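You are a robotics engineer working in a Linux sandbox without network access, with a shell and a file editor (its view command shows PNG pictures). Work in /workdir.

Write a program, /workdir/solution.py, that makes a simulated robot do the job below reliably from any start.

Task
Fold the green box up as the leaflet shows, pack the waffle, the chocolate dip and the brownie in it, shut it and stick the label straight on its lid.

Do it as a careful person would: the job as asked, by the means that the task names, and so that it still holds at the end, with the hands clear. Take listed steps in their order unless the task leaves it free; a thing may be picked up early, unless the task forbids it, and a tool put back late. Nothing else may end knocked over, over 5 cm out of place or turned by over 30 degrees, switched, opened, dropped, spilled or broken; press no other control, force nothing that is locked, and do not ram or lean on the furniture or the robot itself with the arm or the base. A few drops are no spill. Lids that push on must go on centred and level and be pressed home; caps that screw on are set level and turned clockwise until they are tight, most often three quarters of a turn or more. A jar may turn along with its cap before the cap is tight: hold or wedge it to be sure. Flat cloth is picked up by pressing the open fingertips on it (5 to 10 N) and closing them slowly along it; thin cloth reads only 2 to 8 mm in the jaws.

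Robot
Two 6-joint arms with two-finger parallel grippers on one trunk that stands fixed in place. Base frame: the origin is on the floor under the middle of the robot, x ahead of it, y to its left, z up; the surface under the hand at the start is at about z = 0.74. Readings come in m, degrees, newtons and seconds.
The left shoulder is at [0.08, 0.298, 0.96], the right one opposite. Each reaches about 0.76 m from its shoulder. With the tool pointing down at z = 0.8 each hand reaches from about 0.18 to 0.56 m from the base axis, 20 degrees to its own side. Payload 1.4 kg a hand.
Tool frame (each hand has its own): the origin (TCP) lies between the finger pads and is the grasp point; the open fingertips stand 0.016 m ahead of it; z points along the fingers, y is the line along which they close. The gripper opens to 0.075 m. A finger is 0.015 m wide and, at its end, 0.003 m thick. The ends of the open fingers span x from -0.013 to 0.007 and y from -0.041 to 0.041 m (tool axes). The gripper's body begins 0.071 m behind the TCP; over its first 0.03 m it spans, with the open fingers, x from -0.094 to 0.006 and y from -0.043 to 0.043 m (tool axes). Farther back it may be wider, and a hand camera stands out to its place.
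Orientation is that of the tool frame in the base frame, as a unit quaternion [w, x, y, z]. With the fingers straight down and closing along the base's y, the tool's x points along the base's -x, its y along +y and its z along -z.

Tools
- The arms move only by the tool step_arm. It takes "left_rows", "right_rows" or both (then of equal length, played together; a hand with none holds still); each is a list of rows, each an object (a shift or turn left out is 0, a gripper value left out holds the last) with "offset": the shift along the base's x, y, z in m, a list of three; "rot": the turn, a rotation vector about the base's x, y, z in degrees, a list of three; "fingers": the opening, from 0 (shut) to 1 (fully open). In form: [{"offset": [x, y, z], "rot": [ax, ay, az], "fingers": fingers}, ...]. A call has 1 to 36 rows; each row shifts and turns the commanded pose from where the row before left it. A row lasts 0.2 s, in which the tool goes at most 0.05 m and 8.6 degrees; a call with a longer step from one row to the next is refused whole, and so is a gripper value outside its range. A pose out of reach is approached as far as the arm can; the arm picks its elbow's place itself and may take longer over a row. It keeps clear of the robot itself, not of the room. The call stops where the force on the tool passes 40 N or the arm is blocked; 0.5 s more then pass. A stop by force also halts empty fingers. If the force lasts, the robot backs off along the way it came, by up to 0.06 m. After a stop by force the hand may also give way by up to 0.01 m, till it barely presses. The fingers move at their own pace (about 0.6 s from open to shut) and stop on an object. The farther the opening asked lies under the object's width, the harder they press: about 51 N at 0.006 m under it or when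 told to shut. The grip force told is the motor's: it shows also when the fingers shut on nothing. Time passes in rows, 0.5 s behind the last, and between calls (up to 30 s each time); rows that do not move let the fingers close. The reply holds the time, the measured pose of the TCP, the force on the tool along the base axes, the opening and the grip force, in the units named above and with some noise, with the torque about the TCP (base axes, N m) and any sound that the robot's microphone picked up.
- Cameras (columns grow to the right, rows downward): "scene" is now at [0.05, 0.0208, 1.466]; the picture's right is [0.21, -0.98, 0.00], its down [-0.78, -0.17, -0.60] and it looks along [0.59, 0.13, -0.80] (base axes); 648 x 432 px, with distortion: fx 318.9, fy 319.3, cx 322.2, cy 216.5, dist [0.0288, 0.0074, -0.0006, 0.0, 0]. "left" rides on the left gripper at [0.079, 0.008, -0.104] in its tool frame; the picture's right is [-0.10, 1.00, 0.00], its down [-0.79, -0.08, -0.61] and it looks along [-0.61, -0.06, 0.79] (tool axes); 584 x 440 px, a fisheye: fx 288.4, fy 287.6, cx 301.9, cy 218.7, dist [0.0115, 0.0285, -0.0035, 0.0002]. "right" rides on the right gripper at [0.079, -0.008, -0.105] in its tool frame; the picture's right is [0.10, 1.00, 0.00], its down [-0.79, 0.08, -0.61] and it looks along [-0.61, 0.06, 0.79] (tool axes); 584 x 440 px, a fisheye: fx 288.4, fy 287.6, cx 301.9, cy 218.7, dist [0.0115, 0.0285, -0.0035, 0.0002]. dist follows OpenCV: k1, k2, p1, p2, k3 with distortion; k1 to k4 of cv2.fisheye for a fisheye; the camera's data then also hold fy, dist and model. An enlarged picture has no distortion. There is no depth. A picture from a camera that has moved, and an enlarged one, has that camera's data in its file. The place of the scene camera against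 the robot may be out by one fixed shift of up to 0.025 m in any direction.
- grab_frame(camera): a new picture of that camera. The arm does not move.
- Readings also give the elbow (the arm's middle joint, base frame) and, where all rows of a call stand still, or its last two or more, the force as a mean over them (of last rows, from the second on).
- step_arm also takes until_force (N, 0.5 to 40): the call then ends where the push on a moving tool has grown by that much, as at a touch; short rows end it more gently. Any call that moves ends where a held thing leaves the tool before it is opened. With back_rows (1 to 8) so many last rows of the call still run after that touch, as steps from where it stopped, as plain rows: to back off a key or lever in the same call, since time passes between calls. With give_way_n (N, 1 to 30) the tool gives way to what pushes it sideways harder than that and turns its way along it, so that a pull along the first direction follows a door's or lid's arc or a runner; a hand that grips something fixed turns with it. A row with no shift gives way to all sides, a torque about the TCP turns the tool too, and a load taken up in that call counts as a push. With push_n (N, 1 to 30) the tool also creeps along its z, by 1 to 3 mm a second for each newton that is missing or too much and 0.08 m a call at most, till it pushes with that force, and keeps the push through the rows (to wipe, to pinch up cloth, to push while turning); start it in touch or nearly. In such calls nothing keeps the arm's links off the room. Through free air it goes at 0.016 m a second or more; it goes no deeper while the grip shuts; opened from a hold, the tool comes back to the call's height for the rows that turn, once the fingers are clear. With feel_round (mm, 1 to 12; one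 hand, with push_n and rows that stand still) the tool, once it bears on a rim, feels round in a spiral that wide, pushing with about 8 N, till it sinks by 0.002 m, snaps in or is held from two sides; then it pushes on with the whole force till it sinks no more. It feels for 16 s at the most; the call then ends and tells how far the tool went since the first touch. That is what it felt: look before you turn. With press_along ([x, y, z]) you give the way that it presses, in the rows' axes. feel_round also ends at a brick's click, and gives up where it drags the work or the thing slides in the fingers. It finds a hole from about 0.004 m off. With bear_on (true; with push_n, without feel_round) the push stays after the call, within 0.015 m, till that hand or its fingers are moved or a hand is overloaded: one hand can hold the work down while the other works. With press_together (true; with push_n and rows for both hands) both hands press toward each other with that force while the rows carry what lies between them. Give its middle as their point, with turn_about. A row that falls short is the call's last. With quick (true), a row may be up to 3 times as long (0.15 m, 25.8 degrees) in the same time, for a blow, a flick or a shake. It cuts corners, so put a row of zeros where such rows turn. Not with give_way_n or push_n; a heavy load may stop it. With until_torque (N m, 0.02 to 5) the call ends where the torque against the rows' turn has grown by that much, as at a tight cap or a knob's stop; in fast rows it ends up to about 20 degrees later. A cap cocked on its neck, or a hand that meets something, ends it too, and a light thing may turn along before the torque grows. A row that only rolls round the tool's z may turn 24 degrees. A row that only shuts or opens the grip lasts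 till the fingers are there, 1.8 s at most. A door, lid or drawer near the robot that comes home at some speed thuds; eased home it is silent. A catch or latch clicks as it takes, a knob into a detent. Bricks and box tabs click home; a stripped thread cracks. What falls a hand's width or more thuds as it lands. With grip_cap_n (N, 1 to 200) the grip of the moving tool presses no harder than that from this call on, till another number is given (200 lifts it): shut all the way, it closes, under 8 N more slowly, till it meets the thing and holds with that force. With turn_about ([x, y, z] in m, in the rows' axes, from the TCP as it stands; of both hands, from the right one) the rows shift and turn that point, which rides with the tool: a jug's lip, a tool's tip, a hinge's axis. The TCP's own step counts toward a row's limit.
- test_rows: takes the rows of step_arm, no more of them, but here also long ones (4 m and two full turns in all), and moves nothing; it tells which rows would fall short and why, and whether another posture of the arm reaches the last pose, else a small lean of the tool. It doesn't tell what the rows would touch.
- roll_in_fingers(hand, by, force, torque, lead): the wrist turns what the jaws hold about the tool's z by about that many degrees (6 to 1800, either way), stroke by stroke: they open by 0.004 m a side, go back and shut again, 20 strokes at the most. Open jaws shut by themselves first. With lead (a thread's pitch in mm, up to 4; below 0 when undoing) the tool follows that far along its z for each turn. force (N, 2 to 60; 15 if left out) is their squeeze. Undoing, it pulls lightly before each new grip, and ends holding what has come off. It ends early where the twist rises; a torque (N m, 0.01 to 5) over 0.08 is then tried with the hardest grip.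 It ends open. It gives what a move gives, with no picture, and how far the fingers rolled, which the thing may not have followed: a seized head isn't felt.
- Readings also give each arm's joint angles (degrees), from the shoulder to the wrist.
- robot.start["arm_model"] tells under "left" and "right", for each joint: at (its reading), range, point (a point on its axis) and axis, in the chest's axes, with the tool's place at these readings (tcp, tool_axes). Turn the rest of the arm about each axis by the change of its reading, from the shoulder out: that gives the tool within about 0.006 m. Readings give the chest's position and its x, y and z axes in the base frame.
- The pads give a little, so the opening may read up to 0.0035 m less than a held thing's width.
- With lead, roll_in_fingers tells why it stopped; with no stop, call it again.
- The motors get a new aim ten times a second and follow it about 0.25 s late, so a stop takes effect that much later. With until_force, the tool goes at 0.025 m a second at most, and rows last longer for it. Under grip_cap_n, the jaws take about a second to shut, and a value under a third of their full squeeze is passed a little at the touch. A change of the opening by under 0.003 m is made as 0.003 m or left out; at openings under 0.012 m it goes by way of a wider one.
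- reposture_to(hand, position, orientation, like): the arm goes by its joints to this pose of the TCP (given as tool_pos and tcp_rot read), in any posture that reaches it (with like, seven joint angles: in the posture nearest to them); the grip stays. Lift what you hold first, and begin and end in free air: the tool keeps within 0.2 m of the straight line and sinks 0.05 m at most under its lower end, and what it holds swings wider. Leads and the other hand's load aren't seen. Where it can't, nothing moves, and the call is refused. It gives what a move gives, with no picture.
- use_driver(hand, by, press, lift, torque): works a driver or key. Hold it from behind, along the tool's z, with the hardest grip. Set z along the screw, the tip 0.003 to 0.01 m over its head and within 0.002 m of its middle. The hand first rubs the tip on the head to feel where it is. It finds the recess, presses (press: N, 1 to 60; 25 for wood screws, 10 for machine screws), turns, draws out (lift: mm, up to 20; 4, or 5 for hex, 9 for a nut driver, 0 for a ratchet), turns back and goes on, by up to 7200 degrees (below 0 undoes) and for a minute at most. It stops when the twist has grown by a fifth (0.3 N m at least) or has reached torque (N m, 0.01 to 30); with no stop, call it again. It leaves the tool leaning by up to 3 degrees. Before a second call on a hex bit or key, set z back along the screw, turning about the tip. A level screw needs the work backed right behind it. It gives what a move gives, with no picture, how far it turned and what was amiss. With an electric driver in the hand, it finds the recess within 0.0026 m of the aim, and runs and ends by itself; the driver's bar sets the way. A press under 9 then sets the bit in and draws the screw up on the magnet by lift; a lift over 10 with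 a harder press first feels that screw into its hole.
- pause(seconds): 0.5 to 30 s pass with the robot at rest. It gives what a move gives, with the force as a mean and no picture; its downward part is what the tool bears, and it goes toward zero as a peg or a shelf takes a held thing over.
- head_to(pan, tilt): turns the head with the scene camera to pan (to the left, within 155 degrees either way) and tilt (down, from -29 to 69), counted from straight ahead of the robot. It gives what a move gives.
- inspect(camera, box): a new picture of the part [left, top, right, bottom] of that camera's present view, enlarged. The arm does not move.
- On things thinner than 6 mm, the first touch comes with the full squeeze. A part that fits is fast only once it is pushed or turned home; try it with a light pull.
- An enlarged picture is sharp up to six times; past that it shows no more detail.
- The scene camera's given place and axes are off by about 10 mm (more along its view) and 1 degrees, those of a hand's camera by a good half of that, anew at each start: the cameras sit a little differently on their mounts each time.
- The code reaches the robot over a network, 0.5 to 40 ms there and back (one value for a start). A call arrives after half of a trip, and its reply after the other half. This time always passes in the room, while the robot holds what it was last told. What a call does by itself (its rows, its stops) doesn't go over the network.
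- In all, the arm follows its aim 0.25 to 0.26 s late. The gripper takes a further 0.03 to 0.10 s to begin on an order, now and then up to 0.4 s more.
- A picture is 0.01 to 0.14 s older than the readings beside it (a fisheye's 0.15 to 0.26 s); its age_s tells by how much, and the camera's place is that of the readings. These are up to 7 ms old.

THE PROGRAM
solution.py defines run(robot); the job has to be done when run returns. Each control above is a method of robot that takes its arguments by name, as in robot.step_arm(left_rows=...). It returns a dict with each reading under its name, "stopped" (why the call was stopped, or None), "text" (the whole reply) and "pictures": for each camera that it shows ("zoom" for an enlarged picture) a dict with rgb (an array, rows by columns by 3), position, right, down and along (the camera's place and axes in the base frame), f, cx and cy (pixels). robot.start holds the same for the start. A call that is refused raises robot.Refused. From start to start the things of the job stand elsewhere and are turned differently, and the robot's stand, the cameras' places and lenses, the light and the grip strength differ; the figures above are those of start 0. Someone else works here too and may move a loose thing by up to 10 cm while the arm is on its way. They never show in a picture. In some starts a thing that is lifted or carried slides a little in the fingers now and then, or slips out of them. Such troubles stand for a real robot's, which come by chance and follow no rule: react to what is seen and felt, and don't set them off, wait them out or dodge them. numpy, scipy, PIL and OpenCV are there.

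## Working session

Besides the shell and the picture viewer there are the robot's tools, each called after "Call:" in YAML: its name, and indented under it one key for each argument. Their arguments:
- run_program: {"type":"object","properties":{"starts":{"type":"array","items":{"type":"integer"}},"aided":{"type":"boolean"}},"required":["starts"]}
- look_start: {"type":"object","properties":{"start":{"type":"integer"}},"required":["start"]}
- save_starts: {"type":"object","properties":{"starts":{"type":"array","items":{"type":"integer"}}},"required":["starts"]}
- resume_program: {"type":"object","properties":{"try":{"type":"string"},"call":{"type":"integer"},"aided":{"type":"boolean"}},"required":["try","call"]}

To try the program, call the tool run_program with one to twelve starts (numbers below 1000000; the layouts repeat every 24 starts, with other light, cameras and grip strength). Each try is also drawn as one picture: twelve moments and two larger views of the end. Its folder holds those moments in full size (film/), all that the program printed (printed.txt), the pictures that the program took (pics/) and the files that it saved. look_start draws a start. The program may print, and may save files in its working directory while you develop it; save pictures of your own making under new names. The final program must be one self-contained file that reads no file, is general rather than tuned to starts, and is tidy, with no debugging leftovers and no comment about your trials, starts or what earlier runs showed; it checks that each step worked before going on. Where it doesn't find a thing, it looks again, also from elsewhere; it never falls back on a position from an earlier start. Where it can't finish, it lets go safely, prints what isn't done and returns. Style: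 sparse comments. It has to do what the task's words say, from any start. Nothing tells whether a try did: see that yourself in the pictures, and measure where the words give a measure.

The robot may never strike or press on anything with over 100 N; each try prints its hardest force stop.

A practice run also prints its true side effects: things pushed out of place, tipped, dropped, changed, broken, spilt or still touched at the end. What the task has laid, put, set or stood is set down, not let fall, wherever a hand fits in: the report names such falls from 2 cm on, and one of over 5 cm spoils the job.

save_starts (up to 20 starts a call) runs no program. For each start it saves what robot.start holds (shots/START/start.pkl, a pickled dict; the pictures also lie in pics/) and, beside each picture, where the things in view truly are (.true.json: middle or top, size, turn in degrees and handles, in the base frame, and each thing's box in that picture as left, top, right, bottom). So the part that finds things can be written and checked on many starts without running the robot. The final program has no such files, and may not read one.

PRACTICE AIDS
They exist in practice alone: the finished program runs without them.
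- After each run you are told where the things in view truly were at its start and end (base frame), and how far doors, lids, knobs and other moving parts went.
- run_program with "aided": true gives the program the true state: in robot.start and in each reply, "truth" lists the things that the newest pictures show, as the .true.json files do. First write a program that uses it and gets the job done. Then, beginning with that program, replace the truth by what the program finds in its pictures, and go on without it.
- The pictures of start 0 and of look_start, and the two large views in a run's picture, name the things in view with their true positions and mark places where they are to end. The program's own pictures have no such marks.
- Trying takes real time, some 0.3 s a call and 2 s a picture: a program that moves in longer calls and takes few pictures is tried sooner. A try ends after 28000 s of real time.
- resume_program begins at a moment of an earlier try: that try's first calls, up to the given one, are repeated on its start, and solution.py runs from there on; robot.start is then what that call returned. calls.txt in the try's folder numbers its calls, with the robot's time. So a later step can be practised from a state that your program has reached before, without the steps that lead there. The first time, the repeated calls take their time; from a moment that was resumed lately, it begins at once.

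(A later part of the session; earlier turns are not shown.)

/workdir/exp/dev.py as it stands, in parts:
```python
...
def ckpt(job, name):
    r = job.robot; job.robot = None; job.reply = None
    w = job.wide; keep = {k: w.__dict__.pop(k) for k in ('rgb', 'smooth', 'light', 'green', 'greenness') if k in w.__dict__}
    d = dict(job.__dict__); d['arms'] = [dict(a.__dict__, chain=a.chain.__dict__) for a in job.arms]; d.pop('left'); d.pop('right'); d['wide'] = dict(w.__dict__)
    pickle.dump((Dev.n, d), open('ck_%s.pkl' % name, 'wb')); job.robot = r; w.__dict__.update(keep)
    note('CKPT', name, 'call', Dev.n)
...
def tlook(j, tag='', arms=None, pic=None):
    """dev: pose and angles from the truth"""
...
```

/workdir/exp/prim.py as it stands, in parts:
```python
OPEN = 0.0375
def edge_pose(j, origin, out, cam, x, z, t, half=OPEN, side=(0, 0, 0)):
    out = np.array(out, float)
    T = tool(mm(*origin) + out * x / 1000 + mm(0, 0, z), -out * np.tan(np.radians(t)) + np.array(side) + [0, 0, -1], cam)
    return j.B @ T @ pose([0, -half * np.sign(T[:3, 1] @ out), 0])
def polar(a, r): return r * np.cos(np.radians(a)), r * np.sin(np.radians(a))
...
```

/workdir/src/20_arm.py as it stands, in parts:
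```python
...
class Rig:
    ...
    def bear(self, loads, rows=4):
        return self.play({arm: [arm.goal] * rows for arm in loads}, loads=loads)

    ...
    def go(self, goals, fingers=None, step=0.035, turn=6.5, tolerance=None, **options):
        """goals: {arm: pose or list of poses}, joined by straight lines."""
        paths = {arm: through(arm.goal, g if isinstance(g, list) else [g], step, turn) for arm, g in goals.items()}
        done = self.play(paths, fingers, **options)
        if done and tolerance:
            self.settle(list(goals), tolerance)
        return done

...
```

```bash
cd /workdir && cat src/30_calib.py src/50_job.py exp/dev.py exp/prim.py exp/e10.py build.sh last.sh
```

```text
# ---------------------------------------------------------------- finding the blank, calibrating

def find_blank(view):
    """Rough pose of the flat blank, and how well its outline matches."""
    cell = 0.005
    xs, ys = np.arange(-0.2, 1.15, cell), np.arange(-0.85, 0.85, cell)
    grid = np.stack([*np.meshgrid(xs, ys), np.full((len(ys), len(xs)), TABLE)], -1)
    pixels = view.project(grid)
    green = ((view.sample(view.greenness, pixels) > 0.17) & view.within(pixels)).astype(np.float32)
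    half, best = 66, (-1, None)
    for yaw in range(0, 360, 4):
        shape = np.zeros((2 * half + 1,) * 2, np.uint8)
        for _, _, _, outline in PANELS.values():
            cv2.fillPoly(shape, [np.round((outline @ rz(yaw).T)[:, :2] / cell + half).astype(np.int32)], 1)
        rim = cv2.dilate(shape, np.ones((9, 9), np.uint8)) - shape
        score = cv2.matchTemplate(green, shape.astype(np.float32) - rim, cv2.TM_CCORR) / shape.sum()
        row, col = np.unravel_index(score.argmax(), score.shape)
        if score[row, col] > best[0]:
            best = score[row, col], pose([xs[col + half], ys[row + half], TABLE + CARD], rz(yaw))
    return best[1], best[0]


def outline_points(view, T, B, reach):
    """Where the blank's outline shows in the picture, near where it is expected."""
    P = apply(B, EDGE_POINT[EDGE_OPEN])
    p = view.project(P, T)
    along = view.project(P + 1e-3 * EDGE_ALONG[EDGE_OPEN] @ B[:3, :3].T, T) - p
    outward = view.project(P + 1e-3 * EDGE_OUT[EDGE_OPEN] @ B[:3, :3].T, T) - p
    n = np.c_[-along[:, 1], along[:, 0]] / (np.linalg.norm(along, axis=1, keepdims=True) + 1e-9)
    n *= np.sign(np.sum(n * outward, 1))[:, None]
    s = np.arange(-reach - 3, reach + 3.01, 0.5)
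    scan = p[:, None] + n[:, None] * s[None, :, None]
    green, hue, light = (view.sample(layer, scan) for layer in (view.green, view.greenness, view.light))
    fall = green[:, 4:-8] - green[:, 8:-4]
    onto_table = (hue[:, :-12] > 0.15) & (hue[:, 12:] < 0.12) & (light[:, 12:] > 0.75 * light[:, :-12])
    i = np.argmax(fall * onto_table, 1)
    k = np.arange(len(P))
    good = (fall[k, i] > 5) & onto_table[k, i] & view.within(p, 6) & (i > 0) & (i < fall.shape[1] - 1)
    i = np.clip(i, 1, fall.shape[1] - 2)
    a, b, c = fall[k, i - 1], fall[k, i], fall[k, i + 1]
    offset = s[6:-6][i] + 0.5 * np.clip(0.5 * (a - c) / np.minimum(a - 2 * b + c, -1e-6), -1, 1)
    return EDGE_POINT[EDGE_OPEN][good], (p + n * offset[:, None])[good], n[good]


def camera_from_blank(view, B, reaches=(30, 20, 10, 5, 3, 2)):
    """The camera's pose in the blank's frame, or None."""
    T = view.T
    for reach in reaches:
        P, seen, n = outline_points(view, T, B, reach)
        if len(P) < 60:
            return None
        P = apply(B, P)
        fit = least_squares(lambda x: np.r_[np.sum((view.project(P, nudge(T, x)) - seen) * n, 1), x * reach * 4],
                            np.zeros(6), loss="cauchy", f_scale=max(0.5, reach / 5), x_scale=[1, 1, 1, 4, 4, 4])
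        T = nudge(T, fit.x)
    return inv(B) @ T if len(P) > 120 and np.median(np.abs(fit.fun)) < 0.35 else None


TIP_SEEN = np.array([[0.0042, -0.0393, 0.016], [0.0042, 0.0393, 0.016]])


def fingertips(views, mount):
    """The two open fingertips' pixels in a hand camera."""
    light = np.median([v.light for v in views], 0)
    tips = []
    for guess in views[0].project(TIP_SEEN, mount):
        x, y = np.round(guess).astype(int)
        patch = cv2.resize(light[y - 28:y + 29, x - 28:x + 29], None, fx=4, fy=4, interpolation=cv2.INTER_CUBIC)
        dark = (patch < (np.percentile(patch, 3) + np.percentile(patch, 60)) / 2).astype(np.uint8)
        count, labels, stats, _ = cv2.connectedComponentsWithStats(dark)
        if count < 2:
            return None
        rows, cols = np.nonzero(labels == 1 + stats[1:, cv2.CC_STAT_AREA].argmax())
        if rows.min() < 4:
            return None
        tips.append((np.array([cols[rows < rows.min() + 6].mean(), rows.min() - 0.5]) + 0.5) / 4 - 0.5 + [x - 28, y - 28])
    return np.array(tips)


def calibrate(arms, sights, tips, scene_in_blank, scene_given, B):
    """Fit both arms' joint offsets, bases and camera mounts, and the blank's place, to the sights of the blank."""
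    flex = {arm: [arm.flex(q, way) for q, way, _, _ in sights[arm]] for arm in arms}

    def unpack(x):
        blank = pose(B[:3, 3] + [x[0], x[1], 0], expm([0, 0, x[2]]) @ B[:3, :3])
        parts = []
        for arm, y in zip(arms, x[3:].reshape(2, 18)):
            shoulder = pose(arm.chain.points[1])
            parts.append((y[:6], nudge(shoulder, y[6:12]) @ inv(shoulder), nudge(arm.mount, y[12:]), y))
        return blank, parts

    def difference(A, C):
        return np.r_[(A[:3, 3] - C[:3, 3]) * 1000, logm(A[:3, :3] @ C[:3, :3].T) * 180]

    def residuals(x):
        blank, parts = unpack(x)
        r = [difference(blank @ scene_in_blank, scene_given) * [0.05, 0.05, 0.05, 0.2, 0.2, 0.2]]
        for arm, (offsets, base, mount, y) in zip(arms, parts):
            for (q, _, seen, _), bend in zip(sights[arm], flex[arm]):
                r.append(difference(base @ arm.chain.fk(q + offsets + bend) @ mount, blank @ seen))
            if tips[arm] is not None:
                r.append((sights[arm][0][3].project(TIP_SEEN, mount) - tips[arm]).ravel())
            r.append(y * np.repeat([30, 30, 120, 60, 70, 70], 3))
        return np.concatenate(r)

    fit = least_squares(residuals, np.zeros(39), loss="soft_l1", x_scale=0.01)
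    blank, parts = unpack(fit.x)
    for arm, (offsets, base, mount, _) in zip(arms, parts):
        arm.offsets, arm.base, arm.mount = offsets, base, mount
        arm.goal = arm.true_pose(arm.aim)
    return blank, fit


def slid(B, x):
    return pose(B[:3, 3] + [x[0], x[1], 0], expm([0, 0, x[2]]) @ B[:3, :3])


def fit_flat(view, B, reaches=(20, 10, 5, 3)):
    """The flat blank's place on the table, refined from its outline; None if it isn't there."""
    for reach in reaches:
        P, seen, n = outline_points(view, view.T, B, reach)
        if len(P) < 60:
            return None
        fit = least_squares(lambda x: np.sum((view.project(apply(slid(B, x), P)) - seen) * n, 1),
                            np.zeros(3), loss="cauchy", f_scale=max(0.5, reach / 5), x_scale=[1, 1, 5])
        B = slid(B, fit.x)
    return B if np.median(np.abs(fit.fun)) < 1.0 else None
# ---------------------------------------------------------------- the job

def tool(tip, along, camera):
    """Tool pose with the fingertips at tip, the fingers along `along` and the camera's side toward `camera`."""
    z = unit(along)
    x = unit(np.asarray(camera, float) - z * np.dot(camera, z))
    R = np.array([x, np.cross(z, x), z]).T
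    return pose(np.asarray(tip, float) - R @ TIP, R)


def mm(*values):
    return np.array(values, float) / 1000


class Cell(Rig):
    """The robot with its cameras."""

    def __init__(self, robot):
        super().__init__(robot)
        self.scene_fix = np.eye(4)
        self.B = None
        self.angles = {}

    def rest_pose(self, arm):
        return pose([0.24, -0.47 * arm.side, 0.99], rz(-25 * arm.side) @ DOWN)

    def park(self, arms=None, fingers=None):
        goals = {}
        for arm in arms or self.arms:
            up = raised(arm.goal, max(0.0, 0.95 - arm.goal[2, 3]))
            goals[arm] = [up, self.rest_pose(arm)]
        self.go(goals, fingers, step=0.045, turn=7.5)

    def scene(self):
        view = View(self.robot.grab_frame(camera="scene")["pictures"]["scene"])
        view.T = self.scene_fix @ view.T
        return view

    def zoom(self, points, margin=12):
        """An enlarged scene picture of these points."""
        pixels = self.wide.project(points)
        low = np.maximum(pixels.min(0) - margin, 0)
        high = np.minimum(pixels.max(0) + margin, self.wide.size - 1)
        view = View(self.robot.inspect(camera="scene", box=[int(v) for v in (*low, *high)])["pictures"]["zoom"])
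        view.T = self.scene_fix @ view.T
        return view

    def hand_view(self, arm):
        view = View(self.robot.grab_frame(camera=arm.hand)["pictures"][arm.hand])
        view.T = arm.T @ arm.mount
        return view

    def sight_poses(self, arm, B):
        """Varied poses from which the hand's camera sees the blank."""
        rng = np.random.default_rng(3)
        middle = apply(B, mm(0, 50, 0))
        poses = []
        for roll in (-75, -50, -25, 0, 0, 25, 50, 75, 95):
            for _ in range(300):
                R = (rx(arm.side * rng.uniform(-5, 50)) @ ry(rng.uniform(-40, 15))
                     @ rz(arm.side * (roll + rng.uniform(-12, 12))) @ DOWN)
                T = pose([rng.uniform(0.28, 0.48), -arm.side * rng.uniform(-0.06, 0.2), rng.uniform(0.865, 0.90)], R)
                eye = T @ arm.mount
                look = eye[:3, 2]
                spot = eye[:3, 3] + look * (TABLE - eye[2, 3]) / min(look[2], -0.01)
                if (look[2] < -0.55 and eye[2, 3] > 0.9 and np.linalg.norm(spot - middle) < 0.15
                        and arm.reaches(line(poses[-1] if poses else self.rest_pose(arm), T, 0.1, 25)) is not None):
                    poses.append(T)
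                    break
        return poses

    def calibrate(self):
        self.robot.head_to(pan=0, tilt=57)
        self.park(fingers=1.0)
        self.scene_fix = np.eye(4)
        self.wide = self.scene()
        given = self.wide.T
        B, match = find_blank(self.wide)
        scene_in_blank = camera_from_blank(self.wide, B)
        if scene_in_blank is None:
            raise Trouble("the flat box was not found")
        sights, tips = {}, {}
        for arm in self.arms:
            sights[arm] = []
            for T in self.sight_poses(arm, B):
                self.play({arm: line(arm.goal, T, 0.045, 7.5) + [T]})
                view = self.hand_view(arm)
                seen = camera_from_blank(view, B)
                if seen is not None:
                    sights[arm].append((arm.q.copy(), arm.way.copy(), seen, view))
            self.park([arm])
            tips[arm] = fingertips([s[3] for s in sights[arm]], arm.mount)
        self.B, fit = calibrate(self.arms, sights, tips, scene_in_blank, given, B)
        self.scene_fix = self.B @ scene_in_blank @ inv(given)
        self.wide.T = self.scene_fix @ given
        note("calibrated", [len(s) for s in sights.values()], [t is not None for t in tips.values()], np.median(np.abs(fit.fun)))
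import pickle, base64, os, traceback, time, zlib
np.set_printoptions(linewidth=200, suppress=True, precision=1)
LOG = open('log.txt', 'w')
def note(*a):
    print('[%d]' % Dev.n, *[np.round(x, 2) if isinstance(x, (float, np.floating, np.ndarray)) else x for x in a], file=LOG, flush=True)
class Dev:
    n = 0
    moves = []
    job = None
    truth = {}
    def __init__(self, robot): self.r = robot; self.start = robot.start; self.Refused = robot.Refused
    def __getattr__(self, name):
        def call(**k):
            Dev.n += 1
            r = getattr(self.r, name)(**k)
            if r.get('stopped'): note('STOPPED', r['stopped'])
            extra = [l for l in r['text'].splitlines() if not l.startswith(('t:', 'left_', 'right_', 'chest', 'head pan', 'left joints', 'right joints'))]
            if name == 'step_arm' and extra: note('TEXT', extra)
            if name == 'step_arm' and Dev.job is not None:
                for a in Dev.job.arms:
                    if a.hand + '_rows' in k: Dev.moves.append((a.hand, a.told.copy(), read_pose(r, a.hand), read_joints(r, a.hand), r[a.hand + '_wrist_force'], r[a.hand + '_ft_torque'], a.aim.copy(), a.way.copy()))
            if 'truth' in r: Dev.truth = {t['name'].replace('green box ', ''): t for t in r['truth']}
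            return r
        return call
def ckpt(job, name):
    r = job.robot; job.robot = None; job.reply = None
    w = job.wide; keep = {k: w.__dict__.pop(k) for k in ('rgb', 'smooth', 'light', 'green', 'greenness') if k in w.__dict__}
    d = dict(job.__dict__); d['arms'] = [dict(a.__dict__, chain=a.chain.__dict__) for a in job.arms]; d.pop('left'); d.pop('right'); d['wide'] = dict(w.__dict__)
    pickle.dump((Dev.n, d), open('ck_%s.pkl' % name, 'wb')); job.robot = r; w.__dict__.update(keep)
    note('CKPT', name, 'call', Dev.n)
def restore(cls, robot, blob):
    Dev.n, d = pickle.loads(blob)
    job = cls.__new__(cls); job.__dict__.update(d); job.robot = robot
    def mk(c, dd):
        o = c.__new__(c); o.__dict__.update(dd); return o
    job.arms = [mk(Arm, dict(dict(load=np.zeros(3), strain=np.zeros(6), contact=TIP), **dict(a, chain=mk(Chain, a['chain'])))) for a in d['arms']]; job.left, job.right = job.arms; job.wide = mk(View, d['wide'])
    return job
SHORT = {'front wall': 'F', 'back wall': 'B', 'lid': 'lid', 'tuck flap': 'tuck'}
for s_ in ('left', 'right'):
    for a_, b_ in (('front ear', 'fe'), ('back ear', 'be'), ('outer wall', 'o'), ('wall top', 't'), ('inner wall', 'i'), ('lid wing', 'w')): SHORT[s_ + ' ' + a_] = b_ + s_[0].upper()
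def truth_line():
    t = Dev.truth
    if 'green box' not in t: return ''
    b = t['green box']
    return 'box %s %.0f tilt %s | ' % (b['centre'], b['yaw'], b['tilt']) + ' '.join('%s=%.0f' % (SHORT[k], t[k]['now']) for k in SHORT if k in t and abs(t[k]['now'])>0.5)
def arm_line(job, arms=None):
    return ' '.join('%s tip %s err %s F %s w%.0f' % (a.hand[0], np.round(apply(inv(job.B) @ a.T, TIP) * 1000, 1), np.round(job.B[:3, :3].T @ (apply(a.T, TIP) - apply(a.goal, TIP)) * 1000, 1), np.round(job.B[:3, :3].T @ a.force), a.width * 1000) for a in (job.arms if arms is None else arms))
SNAPS = []
def snap(job, name, pts=None, cam=None, arms=None):
    if cam: v = job.hand_view(cam)
    else: v = job.zoom(apply(job.B, (np.array([[-200, -130, 0], [200, -130, 0], [-200, 150, 150], [200, 150, 150]]) if pts is None else np.array(pts)) / 1000))
    im = cv2.resize(v.rgb[:, :, ::-1], (648, 436)); im = (255 * (im / 255.) ** 0.7).astype(np.uint8)
    cv2.putText(im, name, (5, 20), 0, 0.7, (0, 255, 255), 2); SNAPS.append(im)
    note(name, truth_line(), arm_line(job, arms))
    return v
def sheet():
    for k in range(0, len(SNAPS), 9):
        ims = SNAPS[k:k + 9]; ims = ims + [np.zeros_like(ims[0])] * (-len(ims) % 3)
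        g = np.vstack([np.hstack(ims[i:i + 3]) for i in range(0, len(ims), 3)])
        cv2.imwrite('sheet%d.jpg' % (k // 9), cv2.resize(g, None, fx=0.8, fy=0.8, interpolation=cv2.INTER_AREA))
def run(robot):
    robot = Dev(robot); cls = globals().get('Job', Cell)
    try:
        job = restore(cls, robot, zlib.decompress(base64.b64decode(CK))) if 'CK' in globals() else cls(robot)
        Dev.job = job
        experiment(job)
    except Exception:
        note(traceback.format_exc())
    try: ckpt(job, 'end')
    except Exception: pass
    sheet(); pickle.dump(Dev.moves, open('moves.pkl', 'wb'))
def closeup(job, arm, name, point, half=22):
    v = View(job.robot.start['pictures'][arm.hand]) if False else None
    if not hasattr(job, 'fish'):
        w = job.hand_view(arm); job.fish = dict(f=w.f, c=w.c, model=w.model, dist=w.dist)
    w = View.__new__(View); w.__dict__.update(job.fish)
    p = w.project(np.array([point]), arm.mount)[0]
    r = job.robot.inspect(camera=arm.hand, box=[int(p[0] - half * 1.5), int(p[1] - half), int(p[0] + half * 1.5), int(p[1] + half)])
    im = cv2.resize(np.asarray(r['pictures']['zoom']['rgb'])[:, :, ::-1], (648, 436)); im = (255 * (im / 255.) ** 0.6).astype(np.uint8)
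    cv2.putText(im, name, (5, 20), 0, 0.7, (0, 255, 255), 2); SNAPS.append(im)
NAMES = {'front wall': 'front', 'back wall': 'back', 'lid': 'lid', 'tuck flap': 'tuck'}
for s_, c_ in (('left', 'L'), ('right', 'R')):
    for a_, b_ in (('front ear', 'fear'), ('back ear', 'bear'), ('outer wall', 'outer'), ('wall top', 'top'), ('inner wall', 'inner'), ('lid wing', 'wing')): NAMES[s_ + ' ' + a_] = b_ + c_
def true_B():
    t = Dev.truth; b = t['green box']
    P, Q = [(0, 0)], [b['centre'][:2]]
    for k, p in (('front wall', (0, -61.6)), ('back wall', (0, 61.6)), ('left outer wall', (-103.3, 0)), ('right outer wall', (103.3, 0))):
        if k in t: P.append(p); Q.append(t[k]['pivot'][:2])
    P, Q = np.array(P) / 1000, np.array(Q)
    f = least_squares(lambda x: np.r_[((P @ rz(x[2])[:2, :2].T + x[:2] - Q) * 1000).ravel(), wrap(x[2] - b['yaw'])], [*b['centre'][:2], b['yaw']]).x
    return pose([f[0], f[1], TABLE + CARD], rz(f[2]))
def tlook(j, tag='', arms=None, pic=None):
    """dev: pose and angles from the truth"""
    if pic is None: j.scene()
    else: snap(j, tag, pic, arms=arms or [])
    if not hasattr(j, 'toff'): j.toff = j.B @ inv(true_B()); note('toff', j.toff[:3, 3] * 1000)
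    if 'green box' in Dev.truth: j.B = j.toff @ true_B()
    for k, n in NAMES.items():
        if k in Dev.truth: j.angles[n] = Dev.truth[k]['now']
    if pic is None: note(tag, truth_line(), arm_line(j, arms) if arms else '')
OPEN = 0.0375
def edge_pose(j, origin, out, cam, x, z, t, half=OPEN, side=(0, 0, 0)):
    out = np.array(out, float)
    T = tool(mm(*origin) + out * x / 1000 + mm(0, 0, z), -out * np.tan(np.radians(t)) + np.array(side) + [0, 0, -1], cam)
    return j.B @ T @ pose([0, -half * np.sign(T[:3, 1] @ out), 0])
def polar(a, r): return r * np.cos(np.radians(a)), r * np.sin(np.radians(a))
def raise_edge(j, arm, name, origin, out, Lf, cam, top, push=18, t=7):
    G = lambda x, z: edge_pose(j, origin, out, cam, x, z, t)
    for k in range(4):
        j.go({arm: [G(Lf + 16, 45), G(Lf + 14, 4)]}, 1.0, tolerance=0.0015)
        j.go({arm: [G(Lf + 9, -2), G(Lf + 4, -4), G(Lf - push, -4)]}, step=0.003); note('pushed', arm_line(j, [arm]))
        j.go({arm: [G(x - push, z) for x, z in (polar(a, Lf) for a in range(10, top + 1, 10))]}, step=0.003); note('up', arm_line(j, [arm]))
        j.go({arm: [G(Lf + 12, 25), G(Lf + 14, 45)]}, step=0.012); tlook(j, 'raised')
        if j.angles[name] > 5: return True
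    raise Trouble('no lift')
def hold(j, arm, at, along, cam=(0, -1, 0), force=18):
    H = j.B @ tool(mm(*at), along, cam)
    j.go({arm: [raised(H, 0.08), raised(H, 0.006)]}, 0.0, tolerance=0.002); j.go({arm: H}, step=0.003); j.bear({arm: [0, 0, -force]})
def unhold(j, arm, up=0.1):
    j.bear({arm: [0, 0, 0]}, 3); j.go({arm: raised(arm.goal, up)})
def experiment(j):
    L,R=j.arms
    box=[[-170,-160,0],[170,-160,0],[-170,60,120],[170,60,120]]
    tlook(j)
    raise_edge(j,L,'fearL',(-100,-90,0),(-1,0,0),56.3,(0,-1,0),40); ckpt(j,'ear')
    def G(x,z,t=28,u=-120,h=OPEN): return edge_pose(j,(u,-61.6,0),(0,-1,0),(-1,0,0),x,z,t,h)
    j.go({L:[G(80,60),G(78,5)]},1.0,tolerance=0.0015)
    j.go({L:[G(72,-1),G(52,-1)]},step=0.003); tlook(j,'under',[L],box)
    j.go({L:[G(*polar(a,54)) for a in (10,20,30,40,50)]},step=0.004); tlook(j,'50',[L],box)
    j.go({L:[G(85,15)]},step=0.01); tlook(j,'rel',[L],box)
    if j.angles['front']<8: return
    ckpt(j,'front20')
    def A(a,r,t): return G(*polar(a,r),t,-40,0)
    j.go({L:[G(82,4,25,-40,0)]},0.0); j.go({L:[G(55,4,25,-40,0)]+[A(a,52,25) for a in (15,30,45,60)]},step=0.006); tlook(j,'60',[L],box)
    j.go({L:[A(a,50,22) for a in (75,90,105,120)]},step=0.01); tlook(j,'120',[L],box)
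    j.go({L:[A(a,48,15) for a in (135,150,165,175)]},step=0.01); j.bear({L:[0,0,-8]}); tlook(j,'flat',[L],box)
    j.bear({L:[0,0,0]}); j.go({L:[A(a,50,15) for a in range(165,60,-15)]+[G(40,90,0,-40,0)]},step=0.015); tlook(j,'rel',[L],box)
#!/bin/bash
# ./build.sh exp/x.py [checkpoint.pkl]
cd /workdir; (for f in src/*.py exp/dev.py $1; do cat $f; echo; echo; done
if [ -n "$2" ]; then python3 -c "
import base64,zlib,pickle,sys
b=open('$2','rb').read(); print('CK=%r'%base64.b64encode(zlib.compress(b)).decode()); print('resume at call',pickle.loads(b)[0],file=sys.stderr)"; fi) > solution.py; python3 -m py_compile solution.py && echo built
#!/bin/bash
cd /workdir; d=$(ls -td runs/*/ | head -1); echo $d; cut -c1-${1:-260} $d/log.txt; rm -f tmp/sheet*.jpg; cp $d/sheet*.jpg tmp/ 2>/dev/null
```

View /workdir/start0/pics/000_scene.png

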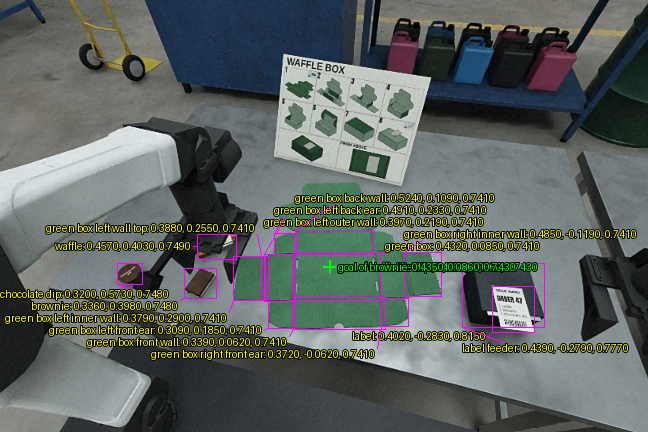

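```bash
cd /workdir && ls tmp pics runs/022_start0 runs/022_start0/* | head -100; cat runs/022_start0/log.txt | cut -c1-250; cat shots/0/*scene*.true.json 2>/dev/null | head -c 5000; ls shots/0 shots/0/*
```

```text
runs/022_start0/calls.txt
runs/022_start0/ck_ear.pkl
runs/022_start0/ck_end.pkl
runs/022_start0/film.png
runs/022_start0/log.txt
runs/022_start0/moves.pkl
runs/022_start0/printed.txt
runs/022_start0/sheet0.jpg
runs/022_start0/solution.py

pics:

runs/022_start0:
calls.txt
ck_ear.pkl
ck_end.pkl
film
film.png
log.txt
moves.pkl
pics
printed.txt
sheet0.jpg
solution.py

runs/022_start0/film:
00_73s.png
01_81s.png
02_85s.png
03_85s.png
04_90s.png
05_95s.png
06_95s.png
07_101s.png
08_101s.png
09_107s.png
10_115s.png
11_117s.png

runs/022_start0/pics:
083_scene.json
083_scene.png
084_scene.json
084_scene.png
096_scene.json
096_scene.png
104_zoom.json
104_zoom.png
107_zoom.json
107_zoom.png
109_zoom.json
109_zoom.png

tmp:
a.jpg
a.png
b.png
cal1.py
cal2.py
cal3.py
cal4.py
geo.py
lay.py
ov0.jpg
ov1.jpg
rect.png
rect.py
sheet0.jpg
stiff.py
[68] toff [-4.1  2.6  0. ]
[68]  box [0.407, 0.027, 0.741] -84 tilt 0 |  
[74] pushed l tip [-117.9  -91.3   -0.2] err [-16.9  -1.3  -0.8] F [-4. -1.  3.] w75
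[75] up l tip [-101.4  -91.8   38.1] err [-13.5  -1.8  -2.6] F [-0.  1. -2.] w74
[77] raised box [0.407, 0.027, 0.741] -84 tilt 0 | feL=14 
[77] CKPT ear call 77
[84] under box [0.407, 0.027, 0.741] -84 tilt 0 | feL=14 l tip [-118.6  -95.8   14.5] err [  1.4 -15.3  -2.1] F [-1. -8. 10.] w74
[86] 50 box [0.408, 0.028, 0.741] -85 tilt 0 | F=1 feL=15 l tip [-117.1  -64.8   57.3] err [ 2.9 -1.6 -1.7] F [ 1. -1. -3.] w74
[88] rel box [0.408, 0.028, 0.741] -85 tilt 0 | F=1 feL=15 l tip [-126.  -115.1   29.5] err [-6.  -1.6 -3.1] F [0. 1. 2.] w74
[88] CKPT end call 88
shots/0/start.pkl

shots/0:
pics
start.pkl

shots/0/pics:
000_left.json
000_left.png
000_left.true.json
000_right.json
000_right.png
000_right.true.json
000_scene.json
000_scene.png
000_scene.true.json
```

```bash
cd /workdir && ls runs/003_start0/pics runs/004_start0/pics | head -40; python3 -c "
import json
t=json.load(open('shots/0/pics/000_scene.true.json'))
print(type(t))
for x in (t if isinstance(t,list) else t.get('things',t)): print(x)
" | cut -c1-420; cat runs/022_start0/printed.txt | head -30
```

```text
runs/003_start0/pics:
000_left.json
000_left.png
000_right.json
000_right.png
000_scene.json
000_scene.png
001_zoom.json
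001_zoom.png
002_zoom.json
002_zoom.png
003_zoom.json
003_zoom.png
004_zoom.json
004_zoom.png
005_zoom.json
005_zoom.png
006_zoom.json
006_zoom.png
007_zoom.json
007_zoom.png
008_zoom.json
008_zoom.png
009_zoom.json
009_zoom.png
010_zoom.json
010_zoom.png

runs/004_start0/pics:
000_left.json
000_left.png
000_right.json
000_right.png
000_scene.json
000_scene.png
005_zoom.json
005_zoom.png
006_right.json
006_right.png
009_zoom.json
<class 'dict'>
{'name': 'green box', 'centre': [0.432, 0.085, 0.741], 'size': [0.206, 0.123, 0.003], 'yaw': -76.0, 'tilt': 0, 'foot_top_z': [0.74, 0.743], 'box': [293, 252, 381, 300]}
{'name': 'waffle', 'centre': [0.457, 0.403, 0.749], 'size': [0.12, 0.056, 0.018], 'yaw': 129.0, 'tilt': 0, 'foot_top_z': [0.74, 0.758], 'box': [197, 234, 236, 259]}
{'name': 'green box inside', 'top': [0.435, 0.086, 0.743], 'size': [0.162, 0.096], 'yaw': -76.0}
{'name': 'chocolate dip', 'centre': [0.32, 0.573, 0.748], 'size': [0.052, 0.052, 0.017], 'yaw': -28.0, 'tilt': 0, 'foot_top_z': [0.74, 0.757], 'box': [117, 263, 142, 284]}
{'name': 'brownie', 'centre': [0.336, 0.398, 0.748], 'size': [0.065, 0.045, 0.016], 'yaw': 170.0, 'tilt': 0, 'foot_top_z': [0.74, 0.756], 'box': [184, 268, 216, 298]}
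{'name': 'label', 'centre': [0.402, -0.283, 0.815], 'size': [0.06, 0.09, 0.0], 'yaw': -84.0, 'tilt': 0, 'foot_top_z': [0.814, 0.816], 'box': [492, 286, 534, 332]}
{'name': 'label feeder', 'centre': [0.439, -0.279, 0.777], 'size': [0.12, 0.118, 0.075], 'yaw': -84.0, 'tilt': 0, 'foot_top_z': [0.74, 0.815], 'box': [462, 263, 544, 327]}
{'name': 'green box left inner wall', 'centre': [0.379, 0.29, 0.741], 'handles': [[0.372, 0.315, 0.741]], 'moves': 'turns', 'axis': [0.97, 0.25, 0.0], 'pivot': [0.387, 0.258, 0.741], 'now': 0.0, 'shut_open': [90.0, 0.0], 'box': [233, 256, 265, 300]}
{'name': 'green box left front ear', 'centre': [0.309, 0.185, 0.741], 'handles': [[0.307, 0.208, 0.741]], 'moves': 'turns', 'axis': [0.97, 0.25, 0.0], 'pivot': [0.313, 0.158, 0.741], 'now': -0.0, 'shut_open': [90.0, 0.0], 'box': [268, 301, 295, 328]}
{'name': 'green box left wall top', 'centre': [0.388, 0.255, 0.741], 'moves': 'turns', 'axis': [0.97, 0.25, 0.0], 'pivot': [0.389, 0.251, 0.741], 'now': 0.0, 'shut_open': [90.0, 0.0], 'box': [261, 256, 268, 299]}
{'name': 'green box left outer wall', 'centre': [0.397, 0.219, 0.741], 'moves': 'turns', 'axis': [0.97, 0.25, 0.0], 'pivot': [0.406, 0.185, 0.741], 'now': 0.0, 'shut_open': [90.0, 0.0], 'box': [264, 254, 295, 301]}
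{'name': 'green box left back ear', 'centre': [0.491, 0.233, 0.741], 'handles': [[0.482, 0.253, 0.741]], 'moves': 'turns', 'axis': [0.97, 0.25, 0.0], 'pivot': [0.5, 0.206, 0.741], 'now': 0.0, 'shut_open': [90.0, 0.0], 'box': [274, 233, 296, 254]}
{'name': 'green box front wall', 'centre': [0.339, 0.062, 0.741], 'moves': 'turns', 'axis': [-0.25, 0.97, 0.0], 'pivot': [0.372, 0.07, 0.741], 'now': 0.0, 'shut_open': [90.0, 0.0], 'box': [293, 297, 385, 329]}
{'name': 'green box right inner wall', 'centre': [0.485, -0.119, 0.741], 'handles': [[0.491, -0.144, 0.741]], 'moves': 'turns', 'axis': [-0.97, -0.25, 0.0], 'pivot': [0.476, -0.087, 0.741], 'now': 0.0, 'shut_open': [90.0, 0.0], 'box': [404, 252, 441, 296]}
{'name': 'green box back wall', 'centre': [0.524, 0.109, 0.741], 'moves': 'turns', 'axis': [0.25, -0.97, 0.0], 'pivot': [0.491, 0.101, 0.741], 'now': -0.0, 'shut_open': [90.0, 0.0], 'box': [295, 230, 373, 254]}
{'name': 'green box right front ear', 'centre': [0.372, -0.062, 0.741], 'handles': [[0.382, -0.082, 0.741]], 'moves': 'turns', 'axis': [-0.97, -0.25, 0.0], 'pivot': [0.363, -0.035, 0.741], 'now': -0.0, 'shut_open': [90.0, 0.0], 'box': [381, 298, 408, 326]}
```

View /workdir/runs/022_start0/film/08_101s.png

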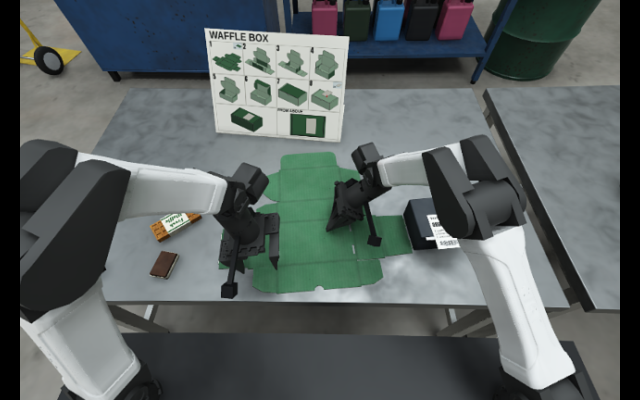

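```bash
cd /workdir && python3 -c "
import cv2,numpy as np
ims=[cv2.imread('runs/003_start0/pics/%03d_zoom.png'%i) for i in range(1,11)]
print([i.shape for i in ims])
ims=[cv2.resize(i,(520,400)) for i in ims[:9]]
cv2.imwrite('tmp/a.jpg',np.vstack([np.hstack(ims[i:i+3]) for i in (0,3,6)]))
"
```

```text
[(436, 648, 3), (436, 648, 3), (436, 648, 3), (436, 648, 3), (436, 648, 3), (436, 648, 3), (436, 648, 3), (436, 648, 3), (436, 648, 3), (436, 648, 3)]
```

View /workdir/tmp/a.jpg

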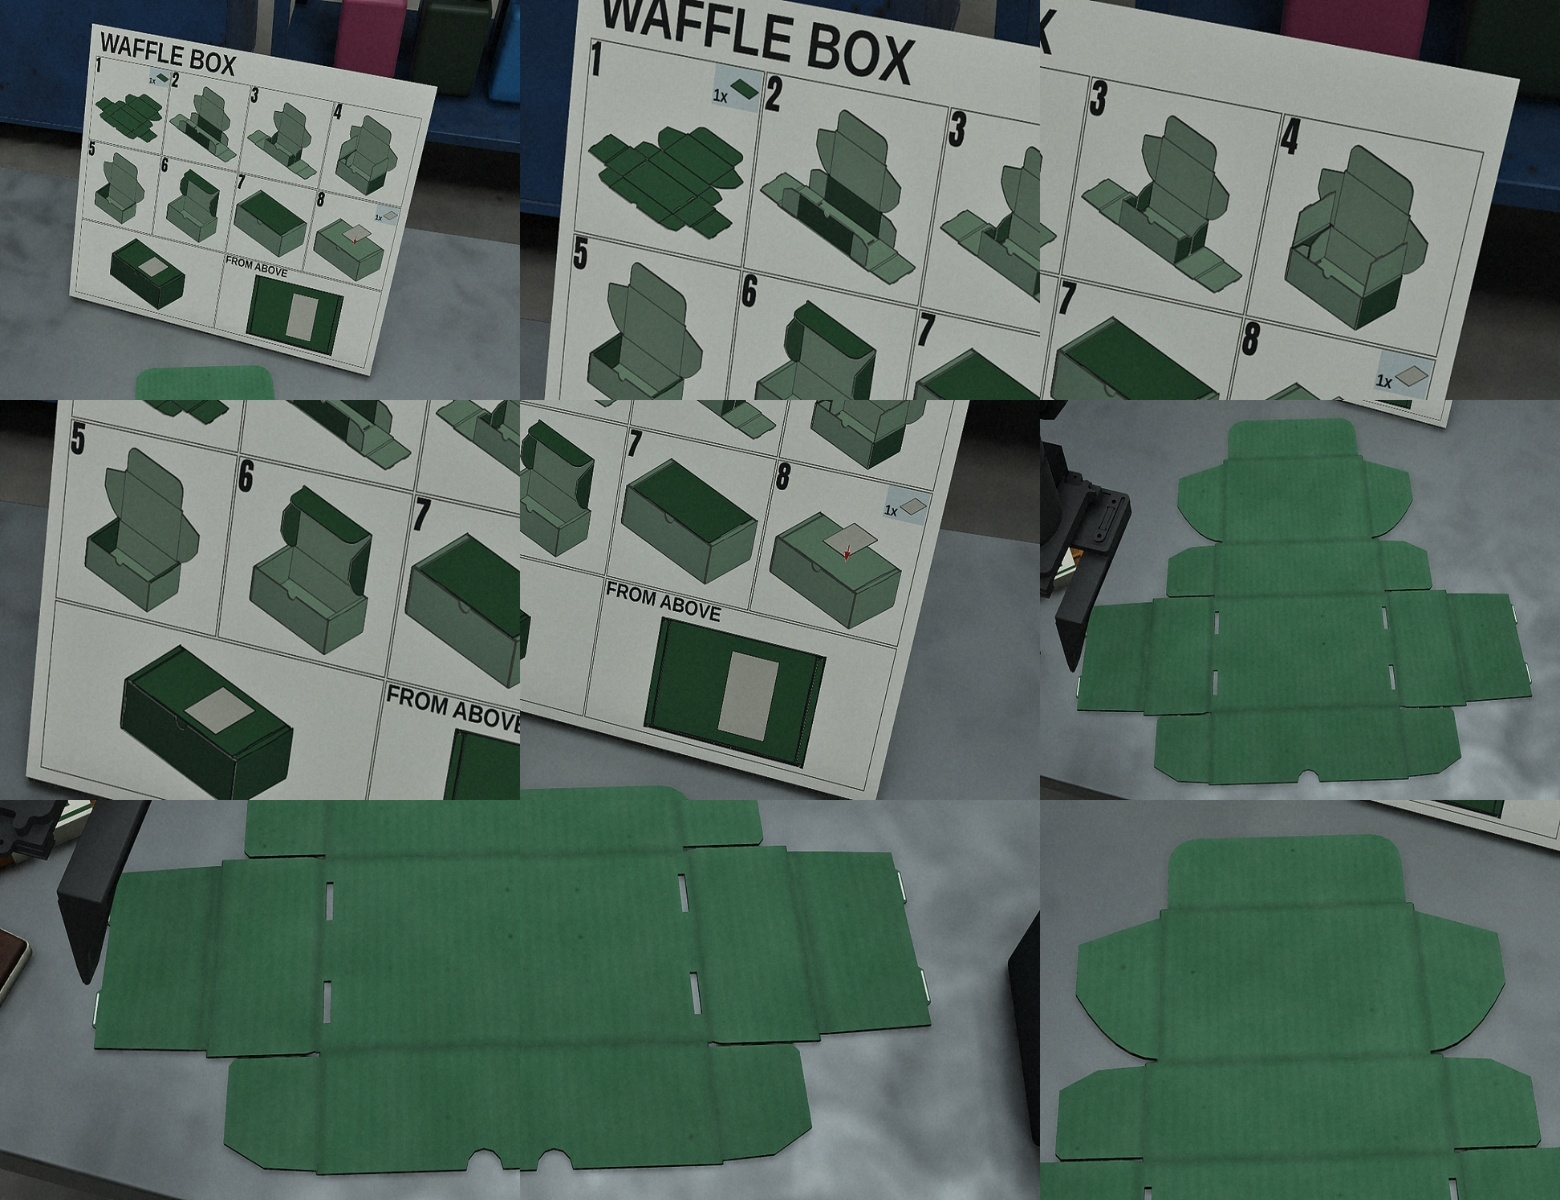

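```bash
cd /workdir && cat > exp/e11.py <<'E'
def experiment(j):
    L,R=j.arms
    box=[[-170,-160,0],[170,-160,0],[-170,60,120],[170,60,120]]
    def G(x,z,t=28,u=-120,h=OPEN): return edge_pose(j,(u,-61.6,0),(0,-1,0),(-1,0,0),x,z,t,h)
    for t,u,z,push in ((28,-118,1.5,14),(38,-122,2,14),(38,-112,1.5,20)):
        j.go({L:[G(85,50,t,u),G(80,z+3,t,u)]},1.0,tolerance=0.0015)
        j.go({L:[G(76,z,t,u),G(66-push,z,t,u)]},step=0.003); tlook(j,'under',[L],box)
        j.go({L:[G(*polar(a,66-push),t,u) for a in (10,20,30,40,50)]},step=0.004); tlook(j,'50',[L],box)
        j.go({L:[G(85,15,t,u)]},step=0.01); tlook(j,'rel',[L])
        if j.angles['front']>8: break
    else: return
    ckpt(j,'front20')
    def A(a,r,t): return G(*polar(a,r),t,-40,0)
    j.go({L:[G(82,4,25,-40,0)]},0.0); j.go({L:[G(55,4,25,-40,0)]+[A(a,52,25) for a in (15,30,45,60)]},step=0.006); tlook(j,'60',[L],box)
    j.go({L:[A(a,50,22) for a in (75,90,105,120)]},step=0.01); tlook(j,'120',[L],box)
    j.go({L:[A(a,48,15) for a in (135,150,165,175)]},step=0.01); j.bear({L:[0,0,-8]}); tlook(j,'flat',[L],box)
    j.bear({L:[0,0,0]}); j.go({L:[A(a,50,15) for a in range(165,60,-15)]+[G(40,90,0,-40,0)]},step=0.015); tlook(j,'rel',[L],box)
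E
./build.sh "exp/prim.py exp/e11.py" runs/022_start0/ck_ear.pkl
```

```text
builtresume at call 77
```

Call:
resume_program:
  try: "runs/022_start0"
  call: 77
  aided: true

```text
start 0: the program ran to its end; ended at 141 s after 31 calls; force stops 0; side effects: waffle box is still touched; picture: runs/023_start0/film.png
truly, at the start (base frame, m): green box middle [0.432, 0.085, 0.741], turned -76.0 degrees; waffle middle [0.457, 0.403, 0.749], turned 129.0 degrees; green box inside top [0.435, 0.086, 0.743], turned -76.0 degrees; chocolate dip middle [0.32, 0.573, 0.748], turned -28.0 degrees; brownie middle [0.336, 0.398, 0.748], turned 170.0 degrees; label middle [0.402, -0.283, 0.815], turned -84.0 degrees; label feeder middle [0.439, -0.279, 0.777], turned -84.0 degrees; green box left inner wall middle [0.379, 0.29, 0.741], turned to 0.0 degrees (shut 90.0, open 0.0); green box left front ear middle [0.309, 0.185, 0.741], turned to -0.0 degrees (shut 90.0, open 0.0); green box left wall top middle [0.388, 0.255, 0.741], turned to 0.0 degrees (shut 90.0, open 0.0); green box left outer wall middle [0.397, 0.219, 0.741], turned to 0.0 degrees (shut 90.0, open 0.0); green box left back ear middle [0.491, 0.233, 0.741], turned to 0.0 degrees (shut 90.0, open 0.0); green box front wall middle [0.339, 0.062, 0.741], turned to 0.0 degrees (shut 90.0, open 0.0); green box right inner wall middle [0.485, -0.119, 0.741], turned to 0.0 degrees (shut 90.0, open 0.0); green box back wall middle [0.524, 0.109, 0.741], turned to -0.0 degrees (shut 90.0, open 0.0); green box right front ear middle [0.372, -0.062, 0.741], turned to -0.0 degrees (shut 90.0, open 0.0)
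truly, at the end (base frame, m): green box middle [0.413, 0.03, 0.741], turned -88.0 degrees; waffle middle [0.457, 0.403, 0.749], turned 129.0 degrees; green box inside top [0.417, 0.03, 0.743], turned -88.0 degrees; chocolate dip middle [0.32, 0.573, 0.748], turned -28.0 degrees; brownie middle [0.336, 0.398, 0.748], turned 170.0 degrees; label middle [0.402, -0.283, 0.815], turned -84.0 degrees; green box left front ear middle [0.316, 0.154, 0.751], turned to 18.1 degrees (shut 90.0, open 0.0); green box back wall middle [0.509, 0.033, 0.742], turned to 0.0 degrees (shut 90.0, open 0.0); green box right outer wall middle [0.417, -0.107, 0.742], turned to 0.1 degrees (shut 90.0, open 0.0); green box right back ear middle [0.511, -0.095, 0.742], turned to 0.0 degrees (shut 90.0, open 0.0); green box front wall middle [0.318, 0.027, 0.742], turned to 1.2 degrees (shut 90.0, open 0.0); green box right wall top middle [0.419, -0.145, 0.742], turned to 0.1 degrees (shut 90.0, open 0.0); green box left outer wall middle [0.409, 0.168, 0.742], turned to 0.0 degrees (shut 90.0, open 0.0); green box left wall top middle [0.408, 0.205, 0.742], turned to 0.1 degrees (shut 90.0, open 0.0); green box right front ear middle [0.323, -0.1, 0.742], turned to 0.0 degrees (shut 90.0, open 0.0); green box left inner wall middle [0.407, 0.242, 0.742], turned to -0.0 degrees (shut 90.0, open 0.0)
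truly, parts that move: green box left inner wall turns from 90 (shut) to 0 (open) degrees: 0 at the start, 0 to 0 on the way, -0 at the end; green box left front ear turns from 90 (shut) to 0 (open) degrees: -0 at the start, -0 to 47.5 on the way, 18.1 at the end; green box left wall top turns from 90 (shut) to 0 (open) degrees: 0 at the start, 0 to 0.1 on the way, 0.1 at the end; green box left outer wall turns from 90 (shut) to 0 (open) degrees: 0 at the start, 0 to 0 on the way, 0 at the end; green box left back ear turns from 90 (shut) to 0 (open) degrees: 0 at the start, 0 to 0 on the way, 0 at the end; green box front wall turns from 90 (shut) to 0 (open) degrees: 0 at the start, 0 to 12.7 on the way, 1.2 at the end; green box right inner wall turns from 90 (shut) to 0 (open) degrees: 0 at the start, 0 to 0 on the way, 0 at the end; green box back wall turns from 90 (shut) to 0 (open) degrees: -0 at the start, -0 to -0 on the way, 0 at the end
```

```bash
cd /workdir && ./last.sh
```

```text
runs/023_start0/
[82] under box [0.407, 0.027, 0.741] -84 tilt 0 | feL=9 l tip [-115.4  -93.5   15. ] err [  2.6 -13.   -4.1] F [-2. -8.  7.] w75
[84] 50 box [0.408, 0.028, 0.741] -85 tilt 0 | F=1 feL=16 l tip [-114.1  -62.8   55.5] err [ 3.9 -0.9 -2. ] F [ 1. -1. -3.] w74
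[86] rel box [0.408, 0.028, 0.741] -85 tilt 0 | F=1 feL=16 l tip [-120.4 -114.4   29.9] err [-2.4 -0.9 -2.7] F [0. 1. 2.] w74
[93] under box [0.408, 0.028, 0.741] -85 tilt 0 | F=1 feL=16 l tip [-123.6 -106.8   20.4] err [ -1.6 -22.7  -4.7] F [ -1. -17.  22.] w74
[95] 50 box [0.411, 0.03, 0.742] -87 tilt 0 | F=13 feL=48 l tip [-129.2  -81.    48.6] err [ -7.2 -15.6 -14.4] F [ 1. -3. -5.] w75
[97] rel box [0.411, 0.03, 0.741] -87 tilt 0 | F=1 feL=20 l tip [-126.1 -118.6   34.7] err [-4.1 -1.5 -3.4] F [-0.  0.  1.] w74
[104] under box [0.411, 0.03, 0.741] -87 tilt 0 | feL=19 l tip [-110.5  -96.6   21.1] err [  1.5 -18.6  -3.5] F [ -0. -16.  19.] w74
[106] 50 box [0.413, 0.03, 0.741] -88 tilt 0 | F=1 feL=18 l tip [-107.5  -62.    57.4] err [ 4.5 -0.3 -0.9] F [ 0. -1. -2.] w74
[108] rel box [0.413, 0.03, 0.741] -88 tilt 0 | F=1 feL=18 l tip [-116.4 -118.4   35.7] err [-4.4 -1.3 -2.4] F [-0.  1.  2.] w74
[108] CKPT end call 108
```

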